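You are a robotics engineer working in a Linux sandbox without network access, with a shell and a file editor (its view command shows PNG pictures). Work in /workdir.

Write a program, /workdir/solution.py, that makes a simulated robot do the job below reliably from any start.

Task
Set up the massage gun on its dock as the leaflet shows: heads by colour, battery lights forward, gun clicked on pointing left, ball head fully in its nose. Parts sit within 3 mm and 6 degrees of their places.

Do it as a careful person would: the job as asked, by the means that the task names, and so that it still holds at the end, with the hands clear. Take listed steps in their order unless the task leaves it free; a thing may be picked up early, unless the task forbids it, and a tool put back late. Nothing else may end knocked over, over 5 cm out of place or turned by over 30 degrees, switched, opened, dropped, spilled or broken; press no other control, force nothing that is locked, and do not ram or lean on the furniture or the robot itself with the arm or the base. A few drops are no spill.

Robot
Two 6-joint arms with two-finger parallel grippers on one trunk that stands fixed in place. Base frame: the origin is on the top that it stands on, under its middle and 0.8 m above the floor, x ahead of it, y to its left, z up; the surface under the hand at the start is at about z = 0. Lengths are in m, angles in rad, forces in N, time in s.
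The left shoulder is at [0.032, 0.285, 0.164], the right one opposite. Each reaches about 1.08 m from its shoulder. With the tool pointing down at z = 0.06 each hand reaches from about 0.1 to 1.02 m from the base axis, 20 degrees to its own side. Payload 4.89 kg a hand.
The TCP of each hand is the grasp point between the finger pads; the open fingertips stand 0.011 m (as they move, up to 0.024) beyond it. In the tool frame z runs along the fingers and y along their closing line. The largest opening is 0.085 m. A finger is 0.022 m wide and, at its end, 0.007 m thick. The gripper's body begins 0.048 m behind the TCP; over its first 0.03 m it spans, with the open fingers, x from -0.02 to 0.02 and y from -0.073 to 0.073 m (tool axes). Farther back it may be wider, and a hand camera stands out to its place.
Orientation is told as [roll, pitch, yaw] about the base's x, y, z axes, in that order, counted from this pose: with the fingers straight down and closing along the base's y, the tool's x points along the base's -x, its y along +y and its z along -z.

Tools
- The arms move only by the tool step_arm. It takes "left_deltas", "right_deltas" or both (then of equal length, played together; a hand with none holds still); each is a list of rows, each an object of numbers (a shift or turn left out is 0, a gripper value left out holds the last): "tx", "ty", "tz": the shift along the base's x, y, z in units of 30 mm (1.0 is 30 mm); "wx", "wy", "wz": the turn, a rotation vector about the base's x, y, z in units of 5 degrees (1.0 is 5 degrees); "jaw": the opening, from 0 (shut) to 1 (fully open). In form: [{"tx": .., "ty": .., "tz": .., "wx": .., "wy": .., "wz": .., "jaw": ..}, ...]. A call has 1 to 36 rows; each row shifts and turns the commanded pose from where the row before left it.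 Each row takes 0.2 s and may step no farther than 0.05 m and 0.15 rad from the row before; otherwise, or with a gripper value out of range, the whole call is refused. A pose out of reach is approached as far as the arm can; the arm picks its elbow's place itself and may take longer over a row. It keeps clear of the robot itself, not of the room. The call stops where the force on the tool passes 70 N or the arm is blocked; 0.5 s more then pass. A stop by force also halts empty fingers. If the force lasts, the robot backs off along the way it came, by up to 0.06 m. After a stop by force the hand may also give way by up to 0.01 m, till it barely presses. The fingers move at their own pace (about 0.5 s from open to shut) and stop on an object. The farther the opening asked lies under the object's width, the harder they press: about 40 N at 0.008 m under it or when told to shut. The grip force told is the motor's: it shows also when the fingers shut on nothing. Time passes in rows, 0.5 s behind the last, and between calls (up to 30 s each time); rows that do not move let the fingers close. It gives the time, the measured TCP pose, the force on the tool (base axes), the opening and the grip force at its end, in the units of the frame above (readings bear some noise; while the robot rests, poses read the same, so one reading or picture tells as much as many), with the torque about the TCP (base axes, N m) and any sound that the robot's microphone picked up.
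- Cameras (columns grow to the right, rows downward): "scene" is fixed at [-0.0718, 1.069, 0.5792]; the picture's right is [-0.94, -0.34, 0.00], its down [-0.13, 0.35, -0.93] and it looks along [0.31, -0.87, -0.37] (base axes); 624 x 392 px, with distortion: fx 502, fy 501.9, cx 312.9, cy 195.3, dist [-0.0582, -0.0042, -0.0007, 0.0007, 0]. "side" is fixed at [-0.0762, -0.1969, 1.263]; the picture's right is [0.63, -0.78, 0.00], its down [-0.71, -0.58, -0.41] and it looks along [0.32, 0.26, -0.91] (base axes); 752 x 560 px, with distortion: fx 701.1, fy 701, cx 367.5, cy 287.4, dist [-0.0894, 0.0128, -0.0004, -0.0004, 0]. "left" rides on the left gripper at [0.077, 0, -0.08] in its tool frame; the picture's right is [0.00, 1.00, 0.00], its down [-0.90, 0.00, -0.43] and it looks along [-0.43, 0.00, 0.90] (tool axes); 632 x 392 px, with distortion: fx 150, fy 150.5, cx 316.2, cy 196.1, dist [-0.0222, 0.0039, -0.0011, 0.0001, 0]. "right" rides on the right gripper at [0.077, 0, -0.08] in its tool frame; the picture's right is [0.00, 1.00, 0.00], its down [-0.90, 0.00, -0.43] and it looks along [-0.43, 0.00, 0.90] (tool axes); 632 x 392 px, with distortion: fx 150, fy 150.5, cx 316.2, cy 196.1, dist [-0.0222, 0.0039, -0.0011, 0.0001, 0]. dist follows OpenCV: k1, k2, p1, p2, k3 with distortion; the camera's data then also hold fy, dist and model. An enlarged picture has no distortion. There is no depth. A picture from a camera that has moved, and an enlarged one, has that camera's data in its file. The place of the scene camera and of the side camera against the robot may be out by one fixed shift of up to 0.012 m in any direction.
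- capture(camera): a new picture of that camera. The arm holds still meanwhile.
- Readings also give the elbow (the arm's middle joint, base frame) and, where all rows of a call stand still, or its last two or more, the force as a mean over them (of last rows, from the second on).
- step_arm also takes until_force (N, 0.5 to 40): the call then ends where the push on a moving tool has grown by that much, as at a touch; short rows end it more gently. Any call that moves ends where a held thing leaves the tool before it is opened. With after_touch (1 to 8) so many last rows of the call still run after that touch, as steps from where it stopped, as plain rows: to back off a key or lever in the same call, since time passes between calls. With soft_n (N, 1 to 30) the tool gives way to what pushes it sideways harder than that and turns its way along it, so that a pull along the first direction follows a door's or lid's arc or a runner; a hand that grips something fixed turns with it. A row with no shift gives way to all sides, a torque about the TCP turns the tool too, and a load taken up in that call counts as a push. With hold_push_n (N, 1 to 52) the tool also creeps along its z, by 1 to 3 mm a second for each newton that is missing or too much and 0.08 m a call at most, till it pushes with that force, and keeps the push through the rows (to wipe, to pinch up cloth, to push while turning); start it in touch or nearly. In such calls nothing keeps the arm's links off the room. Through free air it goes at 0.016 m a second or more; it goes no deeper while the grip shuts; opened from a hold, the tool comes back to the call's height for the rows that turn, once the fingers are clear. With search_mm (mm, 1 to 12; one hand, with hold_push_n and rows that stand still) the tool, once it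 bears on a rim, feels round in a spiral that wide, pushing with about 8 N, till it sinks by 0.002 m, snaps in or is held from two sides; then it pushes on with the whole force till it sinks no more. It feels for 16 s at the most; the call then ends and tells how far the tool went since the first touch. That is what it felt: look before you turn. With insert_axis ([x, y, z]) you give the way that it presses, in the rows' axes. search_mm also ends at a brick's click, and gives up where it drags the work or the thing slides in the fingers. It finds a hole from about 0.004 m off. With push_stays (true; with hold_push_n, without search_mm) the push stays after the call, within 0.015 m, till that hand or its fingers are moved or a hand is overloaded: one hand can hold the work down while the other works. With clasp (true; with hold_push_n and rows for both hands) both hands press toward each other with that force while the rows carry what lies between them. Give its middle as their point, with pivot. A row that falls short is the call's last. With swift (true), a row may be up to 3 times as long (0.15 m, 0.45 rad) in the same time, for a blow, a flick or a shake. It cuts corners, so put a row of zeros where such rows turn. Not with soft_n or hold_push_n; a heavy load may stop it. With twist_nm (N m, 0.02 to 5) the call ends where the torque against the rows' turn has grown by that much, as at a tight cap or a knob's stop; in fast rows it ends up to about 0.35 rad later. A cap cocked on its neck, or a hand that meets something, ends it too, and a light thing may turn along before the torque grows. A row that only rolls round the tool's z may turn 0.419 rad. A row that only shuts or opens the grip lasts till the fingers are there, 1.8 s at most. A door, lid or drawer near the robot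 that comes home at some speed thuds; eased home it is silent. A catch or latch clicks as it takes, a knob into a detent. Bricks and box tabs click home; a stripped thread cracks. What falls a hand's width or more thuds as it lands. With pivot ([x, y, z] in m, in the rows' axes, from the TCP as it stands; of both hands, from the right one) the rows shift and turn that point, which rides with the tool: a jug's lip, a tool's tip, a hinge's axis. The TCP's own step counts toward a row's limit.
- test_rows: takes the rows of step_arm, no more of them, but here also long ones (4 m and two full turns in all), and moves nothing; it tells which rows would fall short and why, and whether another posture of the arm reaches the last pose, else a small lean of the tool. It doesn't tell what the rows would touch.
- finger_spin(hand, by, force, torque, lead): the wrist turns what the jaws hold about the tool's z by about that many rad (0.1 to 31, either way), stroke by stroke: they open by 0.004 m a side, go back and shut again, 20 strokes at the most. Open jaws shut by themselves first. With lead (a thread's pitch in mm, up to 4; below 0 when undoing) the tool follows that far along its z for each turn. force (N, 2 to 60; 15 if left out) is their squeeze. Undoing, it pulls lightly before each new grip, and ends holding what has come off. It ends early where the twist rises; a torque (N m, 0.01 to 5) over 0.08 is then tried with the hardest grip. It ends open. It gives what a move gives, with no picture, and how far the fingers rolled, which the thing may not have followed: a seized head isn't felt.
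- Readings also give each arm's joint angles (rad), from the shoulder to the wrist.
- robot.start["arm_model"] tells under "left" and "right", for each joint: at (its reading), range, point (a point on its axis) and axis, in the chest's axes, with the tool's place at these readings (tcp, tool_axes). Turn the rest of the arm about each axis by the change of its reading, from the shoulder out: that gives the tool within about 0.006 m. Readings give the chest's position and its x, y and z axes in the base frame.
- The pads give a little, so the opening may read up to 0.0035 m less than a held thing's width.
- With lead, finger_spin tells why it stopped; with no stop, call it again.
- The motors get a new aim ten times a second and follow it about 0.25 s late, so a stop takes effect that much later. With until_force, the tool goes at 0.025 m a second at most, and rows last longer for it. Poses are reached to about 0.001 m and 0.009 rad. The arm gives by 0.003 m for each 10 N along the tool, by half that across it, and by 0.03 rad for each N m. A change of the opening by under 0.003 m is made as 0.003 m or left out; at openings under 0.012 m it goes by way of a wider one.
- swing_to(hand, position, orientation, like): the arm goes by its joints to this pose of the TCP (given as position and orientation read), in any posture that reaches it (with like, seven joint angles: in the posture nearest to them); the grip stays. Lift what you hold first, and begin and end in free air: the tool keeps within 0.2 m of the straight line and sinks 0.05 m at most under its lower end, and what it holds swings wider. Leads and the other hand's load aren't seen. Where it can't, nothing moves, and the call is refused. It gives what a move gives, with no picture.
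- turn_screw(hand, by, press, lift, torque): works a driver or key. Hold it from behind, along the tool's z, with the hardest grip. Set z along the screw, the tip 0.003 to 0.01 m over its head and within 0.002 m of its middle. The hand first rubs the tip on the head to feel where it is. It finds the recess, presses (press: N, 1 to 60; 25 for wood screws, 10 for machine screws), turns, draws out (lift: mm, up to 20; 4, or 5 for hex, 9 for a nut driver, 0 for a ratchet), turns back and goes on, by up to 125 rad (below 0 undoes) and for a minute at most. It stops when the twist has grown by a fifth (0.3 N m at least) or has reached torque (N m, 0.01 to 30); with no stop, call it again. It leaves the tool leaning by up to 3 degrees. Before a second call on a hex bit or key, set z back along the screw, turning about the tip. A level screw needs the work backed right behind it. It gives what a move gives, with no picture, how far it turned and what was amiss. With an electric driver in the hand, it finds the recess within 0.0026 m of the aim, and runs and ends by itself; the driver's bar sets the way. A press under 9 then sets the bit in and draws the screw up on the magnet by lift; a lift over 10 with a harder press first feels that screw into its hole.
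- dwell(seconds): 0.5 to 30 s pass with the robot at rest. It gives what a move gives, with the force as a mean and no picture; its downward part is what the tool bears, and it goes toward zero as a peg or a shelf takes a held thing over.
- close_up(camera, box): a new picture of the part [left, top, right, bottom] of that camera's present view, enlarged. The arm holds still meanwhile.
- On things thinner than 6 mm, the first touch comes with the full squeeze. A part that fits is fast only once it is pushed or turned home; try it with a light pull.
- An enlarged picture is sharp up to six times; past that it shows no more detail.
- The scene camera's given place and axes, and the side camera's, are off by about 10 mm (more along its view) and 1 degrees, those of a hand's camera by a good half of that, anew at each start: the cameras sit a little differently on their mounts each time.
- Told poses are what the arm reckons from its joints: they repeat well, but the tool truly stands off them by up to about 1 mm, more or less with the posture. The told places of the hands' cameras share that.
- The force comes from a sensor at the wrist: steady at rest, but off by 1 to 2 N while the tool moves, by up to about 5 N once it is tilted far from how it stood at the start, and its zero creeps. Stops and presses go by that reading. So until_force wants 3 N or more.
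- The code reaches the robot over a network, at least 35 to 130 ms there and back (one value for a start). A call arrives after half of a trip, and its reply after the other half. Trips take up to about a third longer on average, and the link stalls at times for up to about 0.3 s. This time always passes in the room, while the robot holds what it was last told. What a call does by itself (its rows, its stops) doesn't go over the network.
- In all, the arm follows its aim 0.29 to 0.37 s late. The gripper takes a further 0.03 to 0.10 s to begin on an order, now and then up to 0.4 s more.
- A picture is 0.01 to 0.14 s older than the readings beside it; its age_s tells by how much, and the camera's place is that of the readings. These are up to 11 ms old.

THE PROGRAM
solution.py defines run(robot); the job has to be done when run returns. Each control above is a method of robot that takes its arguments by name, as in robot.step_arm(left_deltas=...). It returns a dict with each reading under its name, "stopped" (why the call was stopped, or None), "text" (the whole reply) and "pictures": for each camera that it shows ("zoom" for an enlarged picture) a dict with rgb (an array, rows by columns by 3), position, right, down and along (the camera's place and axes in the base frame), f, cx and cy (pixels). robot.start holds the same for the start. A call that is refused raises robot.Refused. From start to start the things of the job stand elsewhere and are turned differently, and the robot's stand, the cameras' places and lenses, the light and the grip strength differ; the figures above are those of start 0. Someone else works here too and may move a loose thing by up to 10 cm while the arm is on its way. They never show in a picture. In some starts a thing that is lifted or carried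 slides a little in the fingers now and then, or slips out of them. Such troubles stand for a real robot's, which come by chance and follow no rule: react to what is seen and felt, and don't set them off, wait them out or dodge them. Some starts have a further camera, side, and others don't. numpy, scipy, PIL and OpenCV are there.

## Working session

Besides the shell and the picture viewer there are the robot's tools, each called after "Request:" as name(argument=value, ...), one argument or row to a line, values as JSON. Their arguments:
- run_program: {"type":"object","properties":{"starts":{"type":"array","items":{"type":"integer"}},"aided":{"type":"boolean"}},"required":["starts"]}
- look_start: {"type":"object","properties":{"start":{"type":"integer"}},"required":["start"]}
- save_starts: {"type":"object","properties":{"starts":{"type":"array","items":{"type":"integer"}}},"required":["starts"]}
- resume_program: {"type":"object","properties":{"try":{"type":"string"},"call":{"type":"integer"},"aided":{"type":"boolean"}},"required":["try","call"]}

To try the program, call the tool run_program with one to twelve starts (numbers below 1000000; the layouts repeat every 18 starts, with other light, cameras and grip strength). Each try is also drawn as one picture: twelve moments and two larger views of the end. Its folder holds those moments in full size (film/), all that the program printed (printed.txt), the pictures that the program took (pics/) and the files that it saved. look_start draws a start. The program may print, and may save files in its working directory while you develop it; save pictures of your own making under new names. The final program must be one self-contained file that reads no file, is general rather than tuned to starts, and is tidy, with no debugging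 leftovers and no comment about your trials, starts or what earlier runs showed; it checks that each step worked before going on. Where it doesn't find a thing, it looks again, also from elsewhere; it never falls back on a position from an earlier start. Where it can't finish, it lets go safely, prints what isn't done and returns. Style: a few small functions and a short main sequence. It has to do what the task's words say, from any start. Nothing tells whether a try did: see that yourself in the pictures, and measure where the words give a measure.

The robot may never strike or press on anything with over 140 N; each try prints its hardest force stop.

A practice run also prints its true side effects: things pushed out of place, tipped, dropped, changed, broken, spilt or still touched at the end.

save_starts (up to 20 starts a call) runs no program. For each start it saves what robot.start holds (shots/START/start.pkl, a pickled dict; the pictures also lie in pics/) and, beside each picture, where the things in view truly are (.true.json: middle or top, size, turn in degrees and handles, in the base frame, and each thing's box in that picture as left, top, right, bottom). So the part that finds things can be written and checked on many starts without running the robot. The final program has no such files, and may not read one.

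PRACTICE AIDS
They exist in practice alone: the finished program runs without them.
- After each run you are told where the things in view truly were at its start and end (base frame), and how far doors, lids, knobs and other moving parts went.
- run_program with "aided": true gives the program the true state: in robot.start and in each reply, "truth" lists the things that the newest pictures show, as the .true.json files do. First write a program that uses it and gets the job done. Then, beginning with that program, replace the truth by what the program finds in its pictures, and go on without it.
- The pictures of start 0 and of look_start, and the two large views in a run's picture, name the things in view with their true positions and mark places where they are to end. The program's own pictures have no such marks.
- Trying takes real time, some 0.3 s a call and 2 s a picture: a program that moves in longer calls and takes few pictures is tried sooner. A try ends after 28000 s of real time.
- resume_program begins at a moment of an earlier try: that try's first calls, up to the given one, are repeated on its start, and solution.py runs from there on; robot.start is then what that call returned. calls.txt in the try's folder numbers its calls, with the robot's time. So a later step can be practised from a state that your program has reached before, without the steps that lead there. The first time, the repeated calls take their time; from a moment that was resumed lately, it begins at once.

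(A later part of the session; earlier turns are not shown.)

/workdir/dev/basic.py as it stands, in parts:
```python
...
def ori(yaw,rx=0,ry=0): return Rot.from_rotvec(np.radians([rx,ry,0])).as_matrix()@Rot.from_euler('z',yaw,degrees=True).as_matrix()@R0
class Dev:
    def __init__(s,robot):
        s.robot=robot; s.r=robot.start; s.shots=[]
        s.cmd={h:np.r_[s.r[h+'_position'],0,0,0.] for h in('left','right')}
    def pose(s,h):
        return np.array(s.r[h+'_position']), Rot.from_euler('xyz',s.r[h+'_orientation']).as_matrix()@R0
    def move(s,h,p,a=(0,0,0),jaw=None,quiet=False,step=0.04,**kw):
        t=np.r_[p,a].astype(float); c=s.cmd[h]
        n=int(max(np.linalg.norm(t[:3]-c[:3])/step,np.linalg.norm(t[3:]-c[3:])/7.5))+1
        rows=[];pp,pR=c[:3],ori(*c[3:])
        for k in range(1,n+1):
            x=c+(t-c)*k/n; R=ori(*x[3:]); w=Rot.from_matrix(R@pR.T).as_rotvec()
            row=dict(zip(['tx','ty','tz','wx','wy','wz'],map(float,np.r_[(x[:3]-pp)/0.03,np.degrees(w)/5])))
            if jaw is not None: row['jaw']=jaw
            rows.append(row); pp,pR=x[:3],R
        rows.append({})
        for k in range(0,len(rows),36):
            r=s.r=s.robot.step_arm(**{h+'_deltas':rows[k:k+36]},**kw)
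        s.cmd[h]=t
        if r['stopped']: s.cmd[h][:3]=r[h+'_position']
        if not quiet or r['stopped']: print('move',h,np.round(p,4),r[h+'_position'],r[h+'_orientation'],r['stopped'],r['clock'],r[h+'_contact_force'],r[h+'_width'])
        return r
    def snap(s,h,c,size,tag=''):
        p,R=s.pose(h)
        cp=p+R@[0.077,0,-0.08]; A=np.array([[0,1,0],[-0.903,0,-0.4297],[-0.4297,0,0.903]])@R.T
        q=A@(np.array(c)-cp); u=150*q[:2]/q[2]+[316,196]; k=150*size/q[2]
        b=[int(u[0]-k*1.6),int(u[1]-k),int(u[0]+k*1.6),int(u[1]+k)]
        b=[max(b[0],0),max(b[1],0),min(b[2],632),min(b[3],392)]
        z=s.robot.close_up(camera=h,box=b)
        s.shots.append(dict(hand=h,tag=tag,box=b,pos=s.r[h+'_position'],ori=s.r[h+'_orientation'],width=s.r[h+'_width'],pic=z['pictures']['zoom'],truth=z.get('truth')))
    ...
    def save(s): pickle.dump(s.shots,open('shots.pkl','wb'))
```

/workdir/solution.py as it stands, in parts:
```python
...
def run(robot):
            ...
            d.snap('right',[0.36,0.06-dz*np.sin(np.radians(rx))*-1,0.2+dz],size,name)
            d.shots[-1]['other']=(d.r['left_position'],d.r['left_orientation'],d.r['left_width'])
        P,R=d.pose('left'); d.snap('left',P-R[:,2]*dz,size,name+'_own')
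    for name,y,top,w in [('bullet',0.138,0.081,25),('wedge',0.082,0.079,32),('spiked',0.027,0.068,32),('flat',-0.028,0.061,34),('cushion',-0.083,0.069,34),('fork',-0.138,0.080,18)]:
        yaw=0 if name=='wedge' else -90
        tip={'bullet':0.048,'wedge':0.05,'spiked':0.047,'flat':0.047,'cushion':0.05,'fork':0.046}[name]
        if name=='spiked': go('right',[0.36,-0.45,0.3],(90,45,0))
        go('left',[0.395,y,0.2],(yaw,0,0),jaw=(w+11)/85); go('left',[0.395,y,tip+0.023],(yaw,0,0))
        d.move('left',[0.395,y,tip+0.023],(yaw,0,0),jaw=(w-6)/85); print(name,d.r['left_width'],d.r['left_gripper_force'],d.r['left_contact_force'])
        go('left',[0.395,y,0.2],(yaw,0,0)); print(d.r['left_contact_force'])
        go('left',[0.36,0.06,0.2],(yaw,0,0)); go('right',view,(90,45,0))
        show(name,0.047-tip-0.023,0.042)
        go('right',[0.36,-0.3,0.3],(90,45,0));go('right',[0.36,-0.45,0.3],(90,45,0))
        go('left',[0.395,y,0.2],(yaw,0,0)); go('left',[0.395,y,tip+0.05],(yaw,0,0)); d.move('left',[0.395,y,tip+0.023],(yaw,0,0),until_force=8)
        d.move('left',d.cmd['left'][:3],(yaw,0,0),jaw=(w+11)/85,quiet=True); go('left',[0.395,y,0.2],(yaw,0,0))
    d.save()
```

View /workdir/start0/pics/000_side.png

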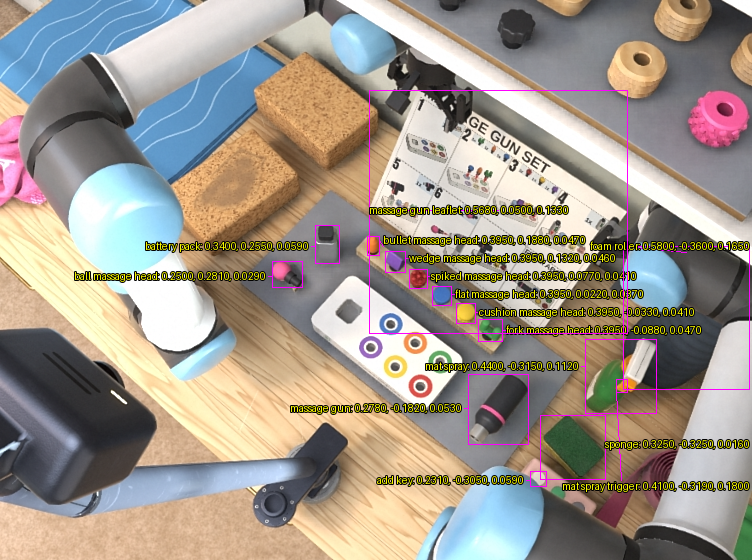

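View /workdir/view/a.png

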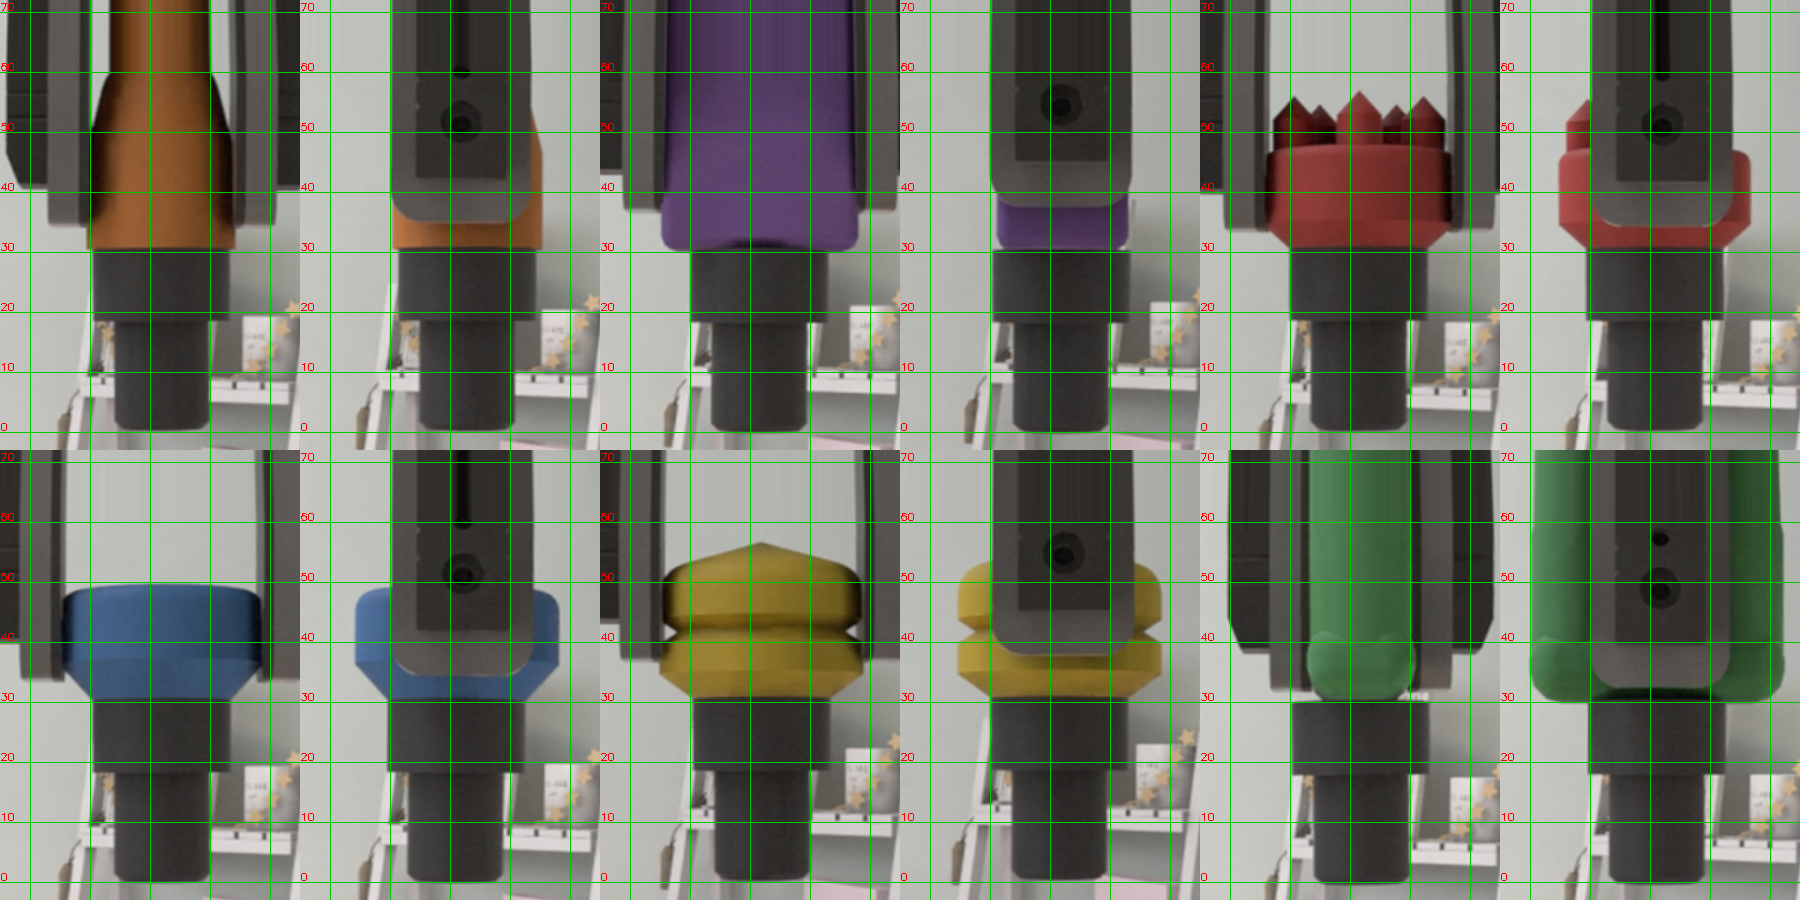

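```bash
cd /workdir && python3 - <<'E'
import pickle,glob,json
for s in range(18):
    th={}
    for f in glob.glob(f'shots/{s}/pics/*.true.json'):
        for t in json.load(open(f))['things']: th[t['name']]=t
    if s==0: print(list(th)); print(json.dumps(th[list(th)[0]]))
    st=pickle.load(open(f'shots/{s}/start.pkl','rb'))
    print('==',s,list(st['pictures']))
    for n in sorted(th):
        t=th[n]
        if any(k in n for k in ('head','gun','battery')) and 'rack' not in n and 'peg' not in n:
            c=t.get('centre')
            print('  ',n[:14],[round(x*1000) for x in c],t.get('yaw'),t.get('tilt'),end=';')
    print()
E
```

```text
['flat massage head', 'bullet massage head', 'fork massage head', 'wedge massage head', 'cushion massage head', 'spiked massage head', 'battery pack', 'ball massage head', 'massage gun', 'mat spray trigger', 'foam roller', 'mat spray', 'massage gun leaflet', 'sponge', 'add key', 'massage ball']
{"name": "flat massage head", "centre": [0.395, 0.022, 0.037], "size": [0.034, 0.034, 0.048], "yaw": -90.0, "tilt": 0, "foot_top_z": [0.013, 0.061], "box": [219, 81, 241, 102]}
== 0 ['scene', 'right', 'left', 'side']
   ball massage h [250, 281, 29] -90.0 90;   battery pack [340, 255, 59] 38.0 0;   bullet massage [395, 188, 47] -90.0 0;   cushion massag [395, -33, 41] -90.0 0;   flat massage h [395, 22, 37] -90.0 0;   fork massage h [395, -88, 47] -90.0 0;   massage gun [278, -182, 53] 0.0 0;   massage gun le [568, 50, 133] -90.0 0;   spiked massage [395, 77, 41] -90.0 0;   wedge massage  [395, 132, 46] -90.0 0;
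== 1 ['scene', 'right', 'left', 'side']
   ball massage h [250, 281, 29] -90.0 90;   battery pack [362, 258, 59] 59.0 0;   bullet massage [432, 209, 43] -46.0 0;   cushion massag [395, -33, 41] -90.0 0;   flat massage h [395, 22, 37] -90.0 0;   fork massage h [427, -118, 43] 75.0 0;   massage gun [278, -182, 53] 0.0 0;   massage gun le [568, 50, 133] -90.0 0;   spiked massage [395, 77, 41] -90.0 0;   wedge massage  [430, 134, 42] 117.0 0;
== 2 ['scene', 'right', 'left', 'side']
   ball massage h [250, 181, 29] -90.0 90;   battery pack [313, 245, 59] -107.0 0;   bullet massage [431, 113, 43] 87.0 0;   cushion massag [395, -133, 41] -90.0 0;   flat massage h [433, -72, 33] -92.0 0;   fork massage h [395, -188, 47] -90.0 0;   massage gun [319, -310, 32] 13.0 86;   massage gun le [568, -50, 133] -90.0 0;   massage gun wo [320, -50, 16] -90.0 0;   spiked massage [395, -23, 41] -90.0 0;   wedge massage  [395, 32, 46] -90.0 0;
== 3 ['scene', 'right', 'left', 'side']
   ball massage h [250, 131, 29] -90.0 90;   battery pack [395, 149, 59] -166.0 0;   bullet massage [323, 67, 43] 108.0 0;   cushion massag [395, -183, 41] -90.0 0;   flat massage h [395, -128, 37] -90.0 0;   fork massage h [395, -238, 47] -90.0 0;   massage gun [278, -332, 53] 0.0 0;   massage gun le [568, -100, 133] -90.0 0;   spiked massage [440, -78, 37] -96.0 0;   wedge massage  [437, 11, 42] 87.0 0;
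== 4 ['scene', 'right', 'left', 'side']
   ball massage h [250, 231, 29] -90.0 90;   battery pack [448, 267, 59] -1.0 0;   bullet massage [395, 138, 47] -90.0 0;   cushion massag [395, -83, 41] -90.0 0;   flat massage h [395, -28, 37] -90.0 0;   fork massage h [395, -138, 47] -90.0 0;   massage gun [278, -232, 53] 0.0 0;   massage gun le [568, 0, 133] -90.0 0;   spiked massage [395, 27, 41] -90.0 0;   wedge massage  [395, 82, 46] -90.0 0;
== 5 ['scene', 'right', 'left', 'side']
   ball massage h [250, 131, 29] -90.0 90;   battery pack [331, 128, 59] 151.0 0;   bullet massage [334, 89, 21] -118.0 90;   cushion massag [395, -183, 41] -90.0 0;   flat massage h [395, -128, 37] -90.0 0;   fork massage h [395, -238, 47] -90.0 0;   massage gun [328, -360, 32] 13.0 86;   massage gun le [567, -104, 133] -90.0 0;   massage gun wo [320, -100, 16] -90.0 0;   spiked massage [395, -73, 41] -90.0 0;   wedge massage  [431, 25, 42] -103.0 0;
== 6 ['scene', 'right', 'left', 'side']
   ball massage h [250, 81, 29] -90.0 90;   battery pack [452, 116, 59] -33.0 0;   bullet massage [350, 56, 21] 45.0 90;   cushion massag [361, -253, 37] -160.0 0;   flat massage h [395, -178, 37] -90.0 0;   fork massage h [328, -317, 43] 154.0 0;   massage gun [278, -382, 53] 0.0 0;   spiked massage [395, -123, 41] -90.0 0;   wedge massage  [442, -19, 42] 6.0 0;
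== 7 ['scene', 'right', 'left', 'side']
   ball massage h [250, 181, 29] -90.0 90;   battery pack [303, 233, 59] -4.0 0;   bullet massage [395, 88, 47] -90.0 0;   cushion massag [395, -133, 41] -90.0 0;   flat massage h [395, -78, 37] -90.0 0;   fork massage h [395, -188, 47] -90.0 0;   massage gun [278, -282, 53] 0.0 0;   massage gun le [568, -50, 133] -90.0 0;   spiked massage [395, -23, 41] -90.0 0;   wedge massage  [395, 32, 46] -90.0 0;
== 8 ['scene', 'right', 'left', 'side']
   ball massage h [250, 181, 29] -90.0 90;   battery pack [308, 221, 59] 57.0 0;   bullet massage [362, 98, 43] -4.0 0;   cushion massag [395, -133, 41] -90.0 0;   flat massage h [395, -78, 37] -90.0 0;   fork massage h [395, -188, 47] -90.0 0;   massage gun [337, -304, 32] 133.0 86;   massage gun le [568, -50, 133] -90.0 0;   spiked massage [395, -23, 41] -90.0 0;   wedge massage  [395, 32, 46] -90.0 0;
== 9 ['scene', 'right', 'left', 'side']
   ball massage h [250, 181, 29] -90.0 90;   battery pack [343, 275, 53] -100.0 23;   bullet massage [352, 121, 43] -159.0 0;   cushion massag [424, -145, 41] 8.0 1;   flat massage h [395, -78, 37] -90.0 0;   fork massage h [366, -190, 46] -90.0 1;   massage gun [352, -307, 32] -128.0 86;   massage gun le [568, -50, 133] -90.0 0;   massage gun wo [320, -50, 16] -90.0 0;   spiked massage [395, -23, 41] -90.0 0;   wedge massage  [362, 65, 42] -5.0 0;
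== 10 ['scene', 'right', 'left', 'side']
   ball massage h [250, 281, 29] -90.0 90;   battery pack [315, 243, 59] -32.0 0;   bullet massage [433, 213, 43] 136.0 0;   cushion massag [395, -33, 41] -90.0 0;   flat massage h [395, 22, 37] -90.0 0;   fork massage h [395, -88, 47] -90.0 0;   massage gun [278, -182, 53] 0.0 0;   massage gun le [568, 50, 133] -90.0 0;   spiked massage [395, 77, 41] -90.0 0;   wedge massage  [395, 132, 46] -90.0 0;
== 11 ['scene', 'right', 'left', 'side']
   ball massage h [250, 181, 29] -90.0 90;   battery pack [425, 198, 59] 114.0 0;   bullet massage [424, 105, 47] -114.0 1;   cushion massag [395, -133, 41] -90.0 0;   flat massage h [395, -78, 37] -90.0 0;   fork massage h [395, -188, 47] -90.0 0;   massage gun [251, -274, 32] 176.0 86;   massage gun le [568, -50, 133] -90.0 0;   spiked massage [395, -23, 41] -90.0 0;   wedge massage  [395, 32, 46] -90.0 0;
== 12 ['scene', 'right', 'left', 'side']
   ball massage h [250, 81, 29] -90.0 90;   battery pack [452, 105, 59] 99.0 0;   bullet massage [395, -12, 47] -90.0 0;   cushion massag [395, -233, 41] -90.0 0;   flat massage h [395, -178, 37] -90.0 0;   fork massage h [361, -296, 43] -109.0 0;   massage gun [257, -369, 32] -177.0 86;   spiked massage [395, -123, 41] -90.0 0;   wedge massage  [395, -68, 46] -90.0 0;
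== 13 ['scene', 'right', 'left', 'side']
   ball massage h [250, 231, 29] -90.0 90;   battery pack [314, 179, 59] -125.0 0;   bullet massage [439, 139, 43] 105.0 0;   cushion massag [395, -83, 41] -90.0 0;   flat massage h [395, -28, 37] -90.0 0;   fork massage h [395, -138, 47] -90.0 0;   massage gun [349, -238, 32] -121.0 86;   massage gun le [568, 0, 133] -90.0 0;   spiked massage [427, 29, 37] 107.0 0;   wedge massage  [395, 82, 46] -90.0 0;
== 14 ['scene', 'right', 'left', 'side']
   ball massage h [250, 281, 29] -90.0 90;   battery pack [316, 257, 59] 121.0 0;   bullet massage [433, 172, 43] 172.0 0;   cushion massag [395, -33, 41] -90.0 0;   flat massage h [395, 22, 37] -90.0 0;   fork massage h [395, -88, 47] -90.0 0;   massage gun [278, -182, 53] 0.0 0;   massage gun le [568, 50, 133] -90.0 0;   massage gun wo [320, 50, 16] -90.0 0;   spiked massage [395, 77, 41] -90.0 0;   wedge massage  [395, 132, 46] -90.0 0;
== 15 ['scene', 'right', 'left', 'side']
   ball massage h [250, 181, 29] -94.0 90;   battery pack [402, 211, 59] -18.0 0;   bullet massage [431, 85, 43] -75.0 0;   cushion massag [438, -132, 37] -8.0 0;   flat massage h [395, -78, 37] -90.0 0;   fork massage h [395, -188, 47] -90.0 0;   massage gun [278, -282, 53] 0.0 0;   massage gun le [568, -50, 133] -90.0 0;   spiked massage [395, -23, 41] -90.0 0;   wedge massage  [453, 39, 33] -12.0 58;
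== 16 ['scene', 'right', 'left', 'side']
   ball massage h [250, 231, 29] -90.0 90;   battery pack [380, 269, 59] 24.0 0;   bullet massage [395, 138, 47] -90.0 0;   cushion massag [395, -83, 41] -90.0 0;   flat massage h [395, -28, 37] -90.0 0;   fork massage h [395, -138, 47] -90.0 0;   massage gun [355, -246, 32] 11.0 86;   massage gun le [568, 13, 133] -90.0 0;   spiked massage [395, 27, 41] -90.0 0;   wedge massage  [439, 54, 42] -73.0 0;
== 17 ['scene', 'right', 'left', 'side']
   ball massage h [250, 181, 29] -90.0 90;   battery pack [400, 209, 59] -179.0 0;   bullet massage [356, 116, 43] -104.0 0;   cushion massag [395, -133, 41] -90.0 0;   flat massage h [395, -78, 37] -90.0 0;   fork massage h [395, -188, 47] -90.0 0;   massage gun [249, -319, 32] 118.0 86;   massage gun le [568, -50, 133] -90.0 0;   spiked massage [395, -23, 41] -90.0 0;   wedge massage  [359, 28, 42] 67.0 0;
```

```bash
cd /workdir && cat > dev/exp1.py <<'E'
def run(robot):
    d=Dev(robot)
    def go(h,p,a=(0,0,0),**k):
        d.move(h,p,a,quiet=True,**k)
        P,R=d.pose(h); e=np.array(p)-P; w=Rot.from_matrix(ori(*a)@R.T).as_rotvec()
        if np.linalg.norm(e)>0.002 or np.linalg.norm(w)>0.02: print('off',h,p,a,e,w,d.r['text'][:300])
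    def rep(tag,h):
        r=d.r; print(tag,r[h+'_position'],r[h+'_orientation'],'F',r[h+'_contact_force'],'M',r[h+'_moment'],'w',r[h+'_width'],r[h+'_gripper_force'],r['stopped'],r['clock'],{k:r[k] for k in r if k not in robot.start})
    def truth(h,c,key):
        d.snap(h,c,0.08,key)
        print('   truth',[(t['name'],t['centre'],t['yaw'],t['tilt']) for t in d.shots[-1]['truth'] if key in t['name']])
    def creep(h,vec,n,fmax=50):
        for k in range(n):
            d.r=robot.step_arm(**{h+'_deltas':[dict(zip(['tx','ty','tz'],[v/0.03 for v in vec])),{},{}]}); d.cmd[h][:3]+=vec
            rep('  c',h)
            if np.linalg.norm(d.r[h+'_contact_force'])>fmax or d.r['stopped']: break
    go('right',[0.45,-0.3,0.36]); go('right',[0.4,-0.6,0.36])
    go('left',[0.4,0.15,0.32])
    h='left'
    # flat head
    w=34
    go(h,[0.395,-0.028,0.2],(-90,0,0),jaw=(w+11)/85); go(h,[0.395,-0.028,0.07],(-90,0,0)); go(h,[0.395,-0.028,0.07],(-90,0,0),jaw=(w-8)/85)
    go(h,[0.395,-0.028,0.16],(-90,0,0)); go(h,[0.294,0.012,0.16],(-90,0,0)); go(h,[0.294,0.012,0.104],(-90,0,0)); truth(h,[0.294,0.012,0.06],'flat')
    creep(h,np.array([0,0,-0.002]),16,25)
    go(h,d.cmd[h][:3],(-90,0,0),jaw=(w+11)/85); go(h,[0.294,0.012,0.2],(-90,0,0)); truth(h,[0.294,0.012,0.06],'flat')
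    # battery
    go(h,[0.42,0.267,0.22],(89,0,0),jaw=0.7); go(h,[0.448,0.267,0.2],(89,0,0)); go(h,[0.448,0.267,0.085],(89,0,0)); go(h,[0.448,0.267,0.085],(89,0,0),jaw=26/85); rep('grip',h)
    go(h,[0.448,0.267,0.2],(89,0,0)); rep('lift',h); go(h,[0.265,0.088,0.2],(0,0,0)); go(h,[0.265,0.088,0.124],(0,0,0)); truth(h,[0.265,0.088,0.07],'battery')
    creep(h,np.array([0,0,-0.002]),20,40)
    go(h,d.cmd[h][:3],(0,0,0),jaw=0.7); go(h,[0.265,0.088,0.25],(0,0,0)); truth(h,[0.265,0.088,0.07],'battery')
    go(h,[0.35,0.4,0.3],(0,0,0))
    h='right'
    go(h,[0.35,-0.3,0.3],(0,0,0)); go(h,[0.2895,-0.232,0.25],(0,0,0),jaw=0.85); go(h,[0.2895,-0.232,0.08],(0,0,0)); go(h,[0.2895,-0.232,0.08],(0,0,0),jaw=36/85); rep('grip',h)
    creep(h,np.array([0,0,0.004]),3,40)
    go(h,[0.2895,-0.232,0.25],(0,0,0)); rep('lift',h); truth(h,[0.2895,-0.232,0.22],'massage gun'); d.snap(h,[0.2895,-0.232,0.0],0.05,'peg'); go(h,[0.265,0.088,0.25],(-90,0,0)); truth(h,[0.265,0.088,0.2],'massage gun')
    d.save()
E
cat dev/basic.py dev/exp1.py > solution.py
```

```text
(no output)
```

Request:
run_program(
  starts=[4],
  aided=true,
)

```text
start 4: the program ran to its end; ended at 109 s after 73 calls; force stops 0; side effects: mg gun is still touched; picture: runs/009_start4/film.png
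truly, at the start (base frame, m): flat massage head middle [0.395, -0.028, 0.037], turned -90.0 degrees; bullet massage head middle [0.395, 0.138, 0.047], turned -90.0 degrees; fork massage head middle [0.395, -0.138, 0.047], turned -90.0 degrees; wedge massage head middle [0.395, 0.082, 0.046], turned -90.0 degrees; cushion massage head middle [0.395, -0.083, 0.041], turned -90.0 degrees; spiked massage head middle [0.395, 0.027, 0.041], turned -90.0 degrees; battery pack middle [0.448, 0.267, 0.059], turned -1.0 degrees; ball massage head middle [0.25, 0.231, 0.029], turned -90.0 degrees; massage gun middle [0.278, -0.232, 0.053], turned 0.0 degrees; mat spray trigger middle [0.41, -0.369, 0.18], turned to -0.0 degrees (shut 0.0, open 20.0); foam roller middle [0.58, -0.41, 0.165], turned 0.0 degrees; mat spray middle [0.44, -0.365, 0.112], turned 8.0 degrees; massage gun leaflet middle [0.568, 0.0, 0.133], turned -90.0 degrees; sponge middle [0.325, -0.375, 0.016]; add key middle [0.231, -0.355, 0.059], slid to -0.0 (shut 0.0, open 0.002); start key middle [0.231, -0.395, 0.059], slid to -0.0 (shut 0.0, open 0.002)
truly, at the end (base frame, m): flat massage head middle [0.294, 0.012, 0.049], turned -90.0 degrees; bullet massage head middle [0.395, 0.137, 0.047], turned -90.0 degrees; fork massage head middle [0.395, -0.138, 0.047], turned -90.0 degrees; wedge massage head middle [0.395, 0.082, 0.046], turned -90.0 degrees; cushion massage head middle [0.395, -0.083, 0.041], turned -90.0 degrees; spiked massage head middle [0.395, 0.027, 0.041], turned -90.0 degrees; battery pack middle [0.266, 0.087, 0.065], turned -90.0 degrees; ball massage head middle [0.25, 0.231, 0.029], turned -90.0 degrees; massage gun middle [0.265, 0.099, 0.222], turned -90.0 degrees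; charging dock middle [0.265, 0.0, 0.026], turned -90.0 degrees; massage gun work board middle [0.32, 0.0, 0.016], turned -90.0 degrees; yoga block middle [0.315, 0.435, 0.038], turned -9.0 degrees; yoga block middle [0.572, 0.438, 0.038], turned 84.0 degrees; massage gun leaflet middle [0.568, 0.0, 0.133], turned -90.0 degrees; middle bench drawer middle [0.15, 0.0, -0.131], slid to 0.0 (shut 0.0, open 0.36)
truly, parts that move: mat spray trigger turns from 0 (shut) to 20 (open) degrees: -0 at the start, -0 to -0 on the way, -0 at the end; add key slides from 0 (shut) to 2 (open) mm: -0 at the start, -0 to -0 on the way, -0 at the end; start key slides from 0 (shut) to 2 (open) mm: -0 at the start, -0 to -0 on the way, -0 at the end; middle bench drawer slides from 0 (shut) to 360 (open) mm: 0 at the start, 0 to 0 on the way, 0 at the end; clear key slides from 0 (shut) to 2 (open) mm: -0 at the start, -0 to -0 on the way, -0 at the end
9, 0.0875, 0.0907] [-0.002, 0.0, 0.002] F [-3.1, 1.5, 13.8] M [0.21, 0.18, -0.09] w 0.0361 38.2 None 83.4 {'left_mean force': [-3.34, 2.71, 12.75], 'right_mean force': [-0.15, 0.28, -0.18], "left joints allow a turn about the tool's z of": [3.665, -2.269]}
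  c [0.2651, 0.0874, 0.0906] [0.0, -0.001, 0.002] F [-1.9, 2.0, 15.4] M [0.32, 0.18, -0.17] w 0.0361 37.7 None 84.7 {'left_mean force': [-3.12, 3.28, 17.09], 'right_mean force': [-0.13, 0.32, -0.16], "left joints allow a turn about the tool's z of": [3.665, -2.269]}
off left [0.265 0.088 0.084] (0, 0, 0) [-1.0e-04  6.0e-04 -6.5e-03] [-1.00000000e-06  9.99999667e-04 -1.99999983e-03] clock: 86.9
left_position: [0.2651, 0.0874, 0.0905]
left_orientation: [0.0, -0.001, 0.002]
left_contact_force: [0.0, 0.3, 0.0]
left_mean force: [-0.12, 0.35, 0.28]
left_moment: [-0.05, 0.03, 0.0]
left_width: 0.0591
left_gripper_force: 0.0
left_joint angles: [0.668, -0.072, 0.0, 2.353, 2.281, 1.571, 
   truth [('battery pack', [0.266, 0.087, 0.065], -90.0, 0)]
grip [0.2895, -0.2323, 0.0806] [0.002, 0.0, 0.0] F [-2.6, 0.3, 1.7] M [0.02, -0.04, 0.03] w 0.0476 42.5 None 99.0 {'left_mean force': [-0.29, -0.35, -0.86], 'right_mean force': [-1.78, 0.33, 1.47], "right joints allow a turn about the tool's z of": [2.793, -3.142]}
  c [0.2902, -0.2319, 0.0825] [0.002, -0.002, 0.0] F [-0.7, 0.0, -3.5] M [-0.01, -0.11, 0.0] w 0.0476 42.6 None 100.3 {'left_mean force': [-0.31, -0.33, -0.91], 'right_mean force': [-0.54, 0.13, -3.31], "right joints allow a turn about the tool's z of": [2.793, -3.142]}
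  c [0.2899, -0.2318, 0.0878] [0.002, 0.0, 0.0] F [-0.4, -0.3, -3.5] M [0.04, -0.07, -0.01] w 0.0476 43.2 None 101.7 {'left_mean force': [-0.31, -0.34, -0.85], 'right_mean force': [-0.57, -0.04, -3.38], "right joints allow a turn about the tool's z of": [2.793, -3.142]}
  c [0.29, -0.2321, 0.0922] [0.002, -0.002, 0.0] F [-0.3, 0.2, -3.8] M [-0.03, -0.06, 0.0] w 0.0476 42.6 None 103.0 {'left_mean force': [-0.29, -0.33, -0.93], 'right_mean force': [-0.32, 0.23, -3.57], "right joints allow a turn about the tool's z of": [2.793, -3.142]}
lift [0.2892, -0.232, 0.2498] [0.002, 0.0, 0.0] F [-0.4, 0.0, -3.4] M [-0.02, -0.07, -0.01] w 0.0476 43.1 None 104.7 {"right joints allow a turn about the tool's z of": [2.793, -3.142]}
   truth [('massage gun', [0.278, -0.232, 0.222], 0.0, 0)]
   truth [('massage gun', [0.265, 0.099, 0.222], -90.0, 0), ('massage gun work board', [0.32, 0.0, 0.016], -90.0, 0), ('massage gun leaflet', [0.568, 0.0, 0.133], -90.0, 0)]
```

```bash
cd /workdir && sed -e "s/{'left_mean force': /{/; s/, \"left joints.*//; s/, \"right joints.*//; s/'right_mean force'://" runs/009_start4/printed.txt | cut -c1-170 | head -60; tail -5 runs/009_start4/calls.txt | cut -c1-200
```

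```text
   truth [('flat massage head', [0.294, 0.012, 0.071], -90.0, 0)]
  c [0.2938, 0.0121, 0.1021] [0.002, 0.002, -1.574] F [0.1, -0.2, -0.1] M [0.04, 0.0, 0.0] w 0.034 33.5 None 18.4 {[0.09, -0.18, -0.28],  [0.01, 0.17, -0.08]
  c [0.2939, 0.0121, 0.1] [0.002, 0.002, -1.574] F [0.2, -0.4, 0.6] M [0.06, 0.03, 0.0] w 0.034 33.5 None 19.7 {[0.06, -0.33, 0.15],  [-0.02, 0.22, -0.08]
  c [0.2936, 0.0119, 0.0979] [0.002, 0.002, -1.574] F [-0.2, -0.2, 0.0] M [0.03, -0.03, 0.01] w 0.034 33.5 None 21.0 {[-0.29, -0.22, 0.08],  [0.04, 0.21, -0.07]
  c [0.2936, 0.0121, 0.0957] [0.002, 0.002, -1.574] F [0.0, -0.6, -0.3] M [0.09, -0.01, 0.01] w 0.034 33.3 None 22.4 {[-0.11, -0.35, 0.07],  [0.01, 0.21, -0.07]
  c [0.2936, 0.0121, 0.0947] [0.002, 0.002, -1.574] F [-0.3, -0.6, -0.1] M [0.08, -0.04, 0.0] w 0.034 33.7 None 23.7 {[-0.24, -0.51, 0.06],  [0.01, 0.19, -0.1]
  c [0.2937, 0.0122, 0.0923] [0.002, 0.002, -1.574] F [0.2, 0.0, -0.1] M [0.0, 0.03, 0.0] w 0.034 33.4 None 25.0 {[0.19, -0.14, -0.1],  [-0.01, 0.17, -0.11]
  c [0.2936, 0.0122, 0.0903] [0.002, 0.002, -1.574] F [-0.2, -0.1, 0.3] M [0.02, -0.03, 0.0] w 0.034 33.4 None 26.4 {[-0.24, -0.06, 0.21],  [0.0, 0.16, -0.13]
  c [0.2936, 0.012, 0.0882] [0.002, 0.002, -1.574] F [0.0, 0.2, 0.0] M [-0.03, 0.0, 0.0] w 0.034 33.5 None 27.7 {[-0.06, -0.01, -0.18],  [0.01, 0.19, -0.13]
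  c [0.2936, 0.012, 0.0862] [0.002, 0.002, -1.574] F [-0.1, 0.1, 0.0] M [-0.01, -0.02, 0.0] w 0.034 34.0 None 29.0 {[-0.12, -0.01, -0.07],  [0.01, 0.21, -0.12]
  c [0.2934, 0.0121, 0.0841] [0.002, 0.002, -1.574] F [0.1, -0.2, -0.3] M [0.03, 0.01, -0.01] w 0.034 33.5 None 30.3 {[0.05, -0.23, -0.22],  [0.02, 0.18, -0.11]
  c [0.2935, 0.0119, 0.0825] [0.002, 0.002, -1.574] F [0.3, -0.6, 2.0] M [0.07, 0.07, -0.01] w 0.034 33.0 None 31.6 {[-0.04, -0.38, 1.49],  [0.04, 0.19, -0.1]
  c [0.2936, 0.0118, 0.0825] [0.002, 0.002, -1.574] F [-0.7, 0.7, 6.3] M [0.08, 0.04, -0.01] w 0.034 33.6 None 33.0 {[-0.7, 0.43, 6.17],  [0.01, 0.17, -0.12]
  c [0.2936, 0.0118, 0.0825] [0.002, 0.002, -1.574] F [-2.2, 1.7, 12.3] M [0.11, 0.17, -0.01] w 0.034 33.9 None 34.3 {[-1.75, 1.51, 11.49],  [0.02, 0.15, -0.12]
  c [0.2938, 0.0116, 0.0825] [0.002, 0.003, -1.574] F [-2.1, 2.2, 16.6] M [0.14, 0.23, 0.01] w 0.034 34.1 None 35.6 {[-2.57, 2.38, 16.6],  [0.0, 0.15, -0.1]
  c [0.2938, 0.0115, 0.0824] [0.002, 0.002, -1.574] F [-3.8, 3.5, 23.4] M [0.16, 0.3, 0.0] w 0.034 34.1 None 36.9 {[-3.44, 3.3, 21.84],  [0.03, 0.16, -0.09]
  c [0.2939, 0.0115, 0.0824] [0.002, 0.0, -1.574] F [-5.5, 2.5, 28.1] M [0.17, -0.03, -0.05] w 0.034 33.8 None 38.3 {[-3.55, 1.92, 26.58],  [0.0, 0.14, -0.11]
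off left [0.294 0.012 0.072] (-90, 0, 0) [ 1.00e-04  5.00e-04 -1.04e-02] [-0.00199679  0.0020032   0.00320567] clock: 40.1
left_position: [0.2939, 0.0115, 0.0824]
left_orientation: [0.002, 0.002, -1.574]
left_contact_force: [-0.2, -0.3, 0.3]
left_mean force: [-0.04, 0.01, 0.54]
left_moment: [0.05, -0.02, -0.01]
left_width: 0.0453
left_gripper_force: 0.0
left_joint angles: [0.763, 0.138, 0.0, 2.159, 2.297, 1.
   truth [('flat massage head', [0.294, 0.012, 0.049], -90.0, 0)]
grip [0.4472, 0.2663, 0.0846] [-0.004, 0.002, 1.553] F [-0.4, 0.0, -0.2] M [0.04, -0.01, -0.01] w 0.0361 38.0 None 51.9 {[-0.41, -0.16, 0.18],  [-0.02, 0.26, -0.2]
lift [0.4469, 0.2665, 0.1995] [-0.004, 0.002, 1.555] F [0.2, 0.2, -2.5] M [-0.04, 0.03, -0.02] w 0.0361 38.5 None 53.4 {"left joints allow a turn about the tool's z of": 
   truth [('battery pack', [0.266, 0.087, 0.098], -90.0, 0)]
  c [0.2647, 0.0876, 0.1212] [-0.002, 0.0, 0.002] F [-0.2, 0.1, -1.6] M [-0.02, -0.03, 0.0] w 0.0361 38.0 None 59.6 {[-0.47, 0.03, -1.73],  [-0.07, 0.25, -0.19]
  c [0.2648, 0.0877, 0.1194] [-0.002, 0.0, 0.002] F [0.2, -0.6, -1.5] M [0.09, 0.03, 0.0] w 0.0361 37.8 None 60.9 {[-0.13, -0.4, -1.49],  [-0.04, 0.27, -0.2]
  c [0.2648, 0.0874, 0.1175] [-0.002, 0.0, 0.002] F [-0.2, -0.3, -1.9] M [0.05, -0.03, 0.0] w 0.0361 38.1 None 62.2 {[-0.08, -0.48, -1.76],  [-0.06, 0.24, -0.19]
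  c [0.2649, 0.0877, 0.1152] [0.0, 0.0, 0.002] F [0.0, 0.0, -1.6] M [0.01, 0.0, 0.01] w 0.0361 38.0 None 63.5 {[-0.01, 0.0, -1.75],  [-0.06, 0.26, -0.19]
  c [0.2646, 0.0875, 0.1137] [0.0, 0.0, 0.002] F [0.0, 0.4, -1.2] M [-0.05, 0.0, 0.0] w 0.0361 37.7 None 64.8 {[-0.05, 0.06, -1.38],  [-0.07, 0.27, -0.2]
  c [0.2647, 0.0876, 0.1115] [-0.002, 0.0, 0.002] F [0.3, -0.2, -1.4] M [0.04, 0.05, 0.0] w 0.0361 38.3 None 66.2 {[0.12, -0.25, -1.41],  [-0.08, 0.25, -0.19]
  c [0.2647, 0.0875, 0.1093] [-0.002, 0.0, 0.002] F [-0.2, -0.2, -1.4] M [0.03, -0.01, 0.0] w 0.0361 38.2 None 67.5 {[-0.09, -0.34, -1.44],  [-0.12, 0.27, -0.17]
  c [0.2648, 0.0875, 0.1072] [-0.002, 0.0, 0.002] F [0.4, 0.0, -0.8] M [-0.01, 0.08, 0.0] w 0.0361 38.1 None 68.8 {[0.38, 0.08, -1.08],  [-0.11, 0.24, -0.18]
  c [0.2647, 0.0875, 0.1054] [-0.002, 0.0, 0.002] F [0.4, -0.2, -1.9] M [0.02, 0.06, 0.0] w 0.0361 38.0 None 70.1 {[0.27, -0.09, -1.88],  [-0.14, 0.27, -0.21]
  c [0.2648, 0.0875, 0.103] [0.0, 0.0, 0.002] F [-0.2, -0.4, -1.2] M [0.06, -0.01, 0.0] w 0.0361 37.5 None 71.5 {[-0.19, -0.32, -1.33],  [-0.13, 0.23, -0.19]
  c [0.2647, 0.0874, 0.1016] [-0.002, 0.0, 0.002] F [-0.1, -0.1, -2.0] M [0.01, 0.01, 0.0] w 0.0361 38.6 None 72.8 {[-0.17, -0.33, -2.03],  [-0.12, 0.3, -0.17]
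  c [0.2647, 0.0873, 0.0996] [-0.002, 0.0, 0.002] F [0.4, -0.6, -1.4] M [0.09, 0.06, 0.01] w 0.0361 37.5 None 74.1 {[0.27, -0.39, -1.4],  [-0.11, 0.27, -0.17]
  c [0.2648, 0.0875, 0.0972] [0.0, 0.0, 0.002] F [0.1, -0.1, -1.5] M [0.01, 0.04, -0.01] w 0.0361 37.8 None 75.5 {[0.18, -0.3, -1.6],  [-0.11, 0.29, -0.16]
  c [0.2647, 0.0876, 0.0958] [-0.002, 0.0, 0.002] F [0.3, -0.5, -1.8] M [0.08, 0.05, 0.0] w 0.0361 37.6 None 76.8 {[0.2, -0.41, -1.98],  [-0.12, 0.28, -0.18]
  c [0.2645, 0.0874, 0.0934] [-0.002, 0.0, 0.002] F [-0.8, 0.1, -1.3] M [0.0, -0.08, 0.01] w 0.0361 38.2 None 78.1 {[-0.6, -0.21, -1.48],  [-0.12, 0.3, -0.19]
  c [0.2644, 0.0873, 0.0912] [-0.002, 0.0, 0.002] F [-0.3, -0.4, -1.7] M [0.07, -0.03, 0.01] w 0.0361 38.0 None 79.5 {[-0.37, -0.3, -1.55],  [-0.14, 0.28, -0.16]
  c [0.2648, 0.0875, 0.0907] [-0.002, 0.0, 0.002] F [-0.6, 0.2, 1.0] M [0.01, -0.03, 0.01] w 0.0361 38.2 None 80.8 {[-0.88, 0.53, 0.95],  [-0.14, 0.28, -0.18]
  c [0.2648, 0.0875, 0.0907] [-0.004, 0.0, 0.002] F [-2.8, 2.7, 9.5] M [-0.08, -0.12, 0.0] w 0.0361 37.8 None 82.1 {[-2.14, 1.78, 7.82],  [-0.13, 0.28, -0.13]
  c [0.2649, 0.0875, 0.0907] [-0.002, 0.0, 0.002] F [-3.1, 1.5, 13.8] M [0.21, 0.18, -0.09] w 0.0361 38.2 None 83.4 {[-3.34, 2.71, 12.75],  [-0.15, 0.28, -0.18]
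  c [0.2651, 0.0874, 0.0906] [0.0, -0.001, 0.002] F [-1.9, 2.0, 15.4] M [0.32, 0.18, -0.17] w 0.0361 37.7 None 84.7 {[-3.12, 3.28, 17.09],  [-0.13, 0.32, -0.16]
off left [0.265 0.088 0.084] (0, 0, 0) [-1.0e-04  6.0e-04 -6.5e-03] [-1.00000000e-06  9.99999667e-04 -1.99999983e-03] clock: 86.9
left_position: [0.2651, 0.0874, 0.0905]
left_orientation: [0.0, -0.001, 0.002]
left_contact_force: [0.0, 0.3, 0.0]
left_mean force: [-0.12, 0.35, 0.28]
left_moment: [-0.05, 0.03, 0.0]
left_width: 0.0591
left_gripper_force: 0.0
left_joint angles: [0.668, -0.072, 0.0, 2.353, 2.281, 1.571, 
   truth [('battery pack', [0.266, 0.087, 0.065], -90.0, 0)]
69 104.7 s step_arm
70 104.8 s close_up
71 105.0 s close_up
72 108.5 s step_arm
73 108.7 s close_up
```

View /workdir/runs/009_start4/film.png

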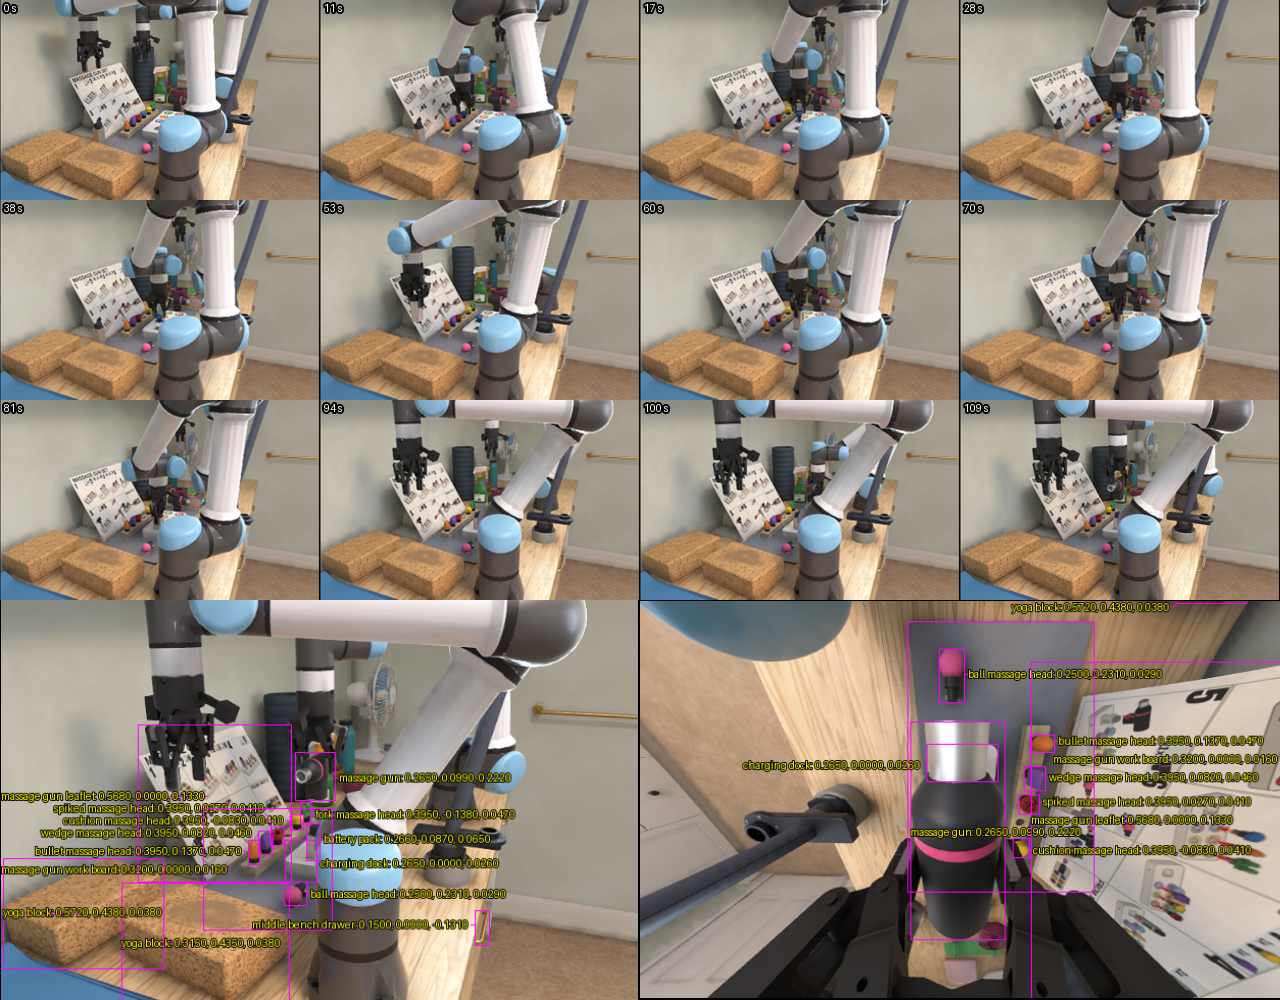

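```bash
cd /workdir && cat > dev/exp_head.py <<'E'
def run(robot):
    d=Dev(robot)
    for hh in ('left','right'): d.cmd[hh][3]=np.degrees(d.r[hh+'_orientation'][2])
    def go(h,p,a=(0,0,0),**k):
        d.move(h,p,a,quiet=True,**k)
        P,R=d.pose(h); e=np.array(p)-P; w=Rot.from_matrix(ori(*a)@R.T).as_rotvec()
        if np.linalg.norm(e)>0.002 or np.linalg.norm(w)>0.02: print('off',h,p,a,e.round(4),w.round(3),d.r['stopped'])
    def rep(tag,h):
        r=d.r; print(tag,r[h+'_position'],r[h+'_orientation'],'F',r.get(h+'_mean force',r[h+'_contact_force']),'M',r[h+'_moment'],'w',r[h+'_width'],r['stopped'],{k:r[k] for k in r if k not in robot.start and 'mean force' not in k and 'joints allow' not in k},[l for l in r['text'].split('\n') if not l.startswith(('left','right','clock','chest'))])
    def truth(h,c,*keys):
        d.snap(h,c,0.08,keys[0])
        print('   truth',[(t['name'],t['centre'],t['yaw'],t['tilt']) for t in d.shots[-1]['truth'] if t['name'] in keys])
    def creep(h,vec,n,fmax=50):
        vec=np.array(vec,float)
        for k in range(n):
            d.r=robot.step_arm(**{h+'_deltas':[dict(zip(['tx','ty','tz'],[v/0.03 for v in vec])),{},{}]}); d.cmd[h][:3]+=vec
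            rep('  c',h)
            if np.linalg.norm(d.r[h+'_contact_force'])>fmax or d.r['stopped']: break
E
cat > dev/exp2.py <<'E'
    h='right'; G=('massage gun','battery pack','charging dock','ball massage head')
    go(h,[0.265,0.088,0.190],(-90,0,0))
    creep(h,[0,0,-0.002],20,50)
    truth(h,[0.265,0.088,0.15],*G)
    creep(h,[0,0,0.003],8,70)
    truth(h,[0.265,0.088,0.15],*G)
    creep(h,[0,0,-0.003],3,10)
    go(h,d.cmd[h][:3],(-90,0,0),jaw=0.8); go(h,[0.265,0.088,0.26],(-90,0,0)); truth(h,[0.265,0.088,0.15],*G)
    go(h,[0.35,-0.3,0.3],(0,0,0)); go(h,[0.4,-0.6,0.36])
    h='left'
    go(h,[0.25,0.245,0.25],(-90,0,0),jaw=0.65); go(h,[0.25,0.245,0.04],(-90,0,0)); go(h,[0.25,0.245,0.04],(-90,0,0),jaw=26/85); rep('grip',h)
    go(h,[0.25,0.245,0.172],(-90,0,0)); truth(h,[0.25,0.2,0.16],*G)
    go(h,[0.265,0.22,0.172],(-90,0,0)); truth(h,[0.265,0.17,0.16],*G)
    d.save()
E
cat dev/basic.py dev/exp_head.py dev/exp2.py > solution.py
```

```text
(no output)
```

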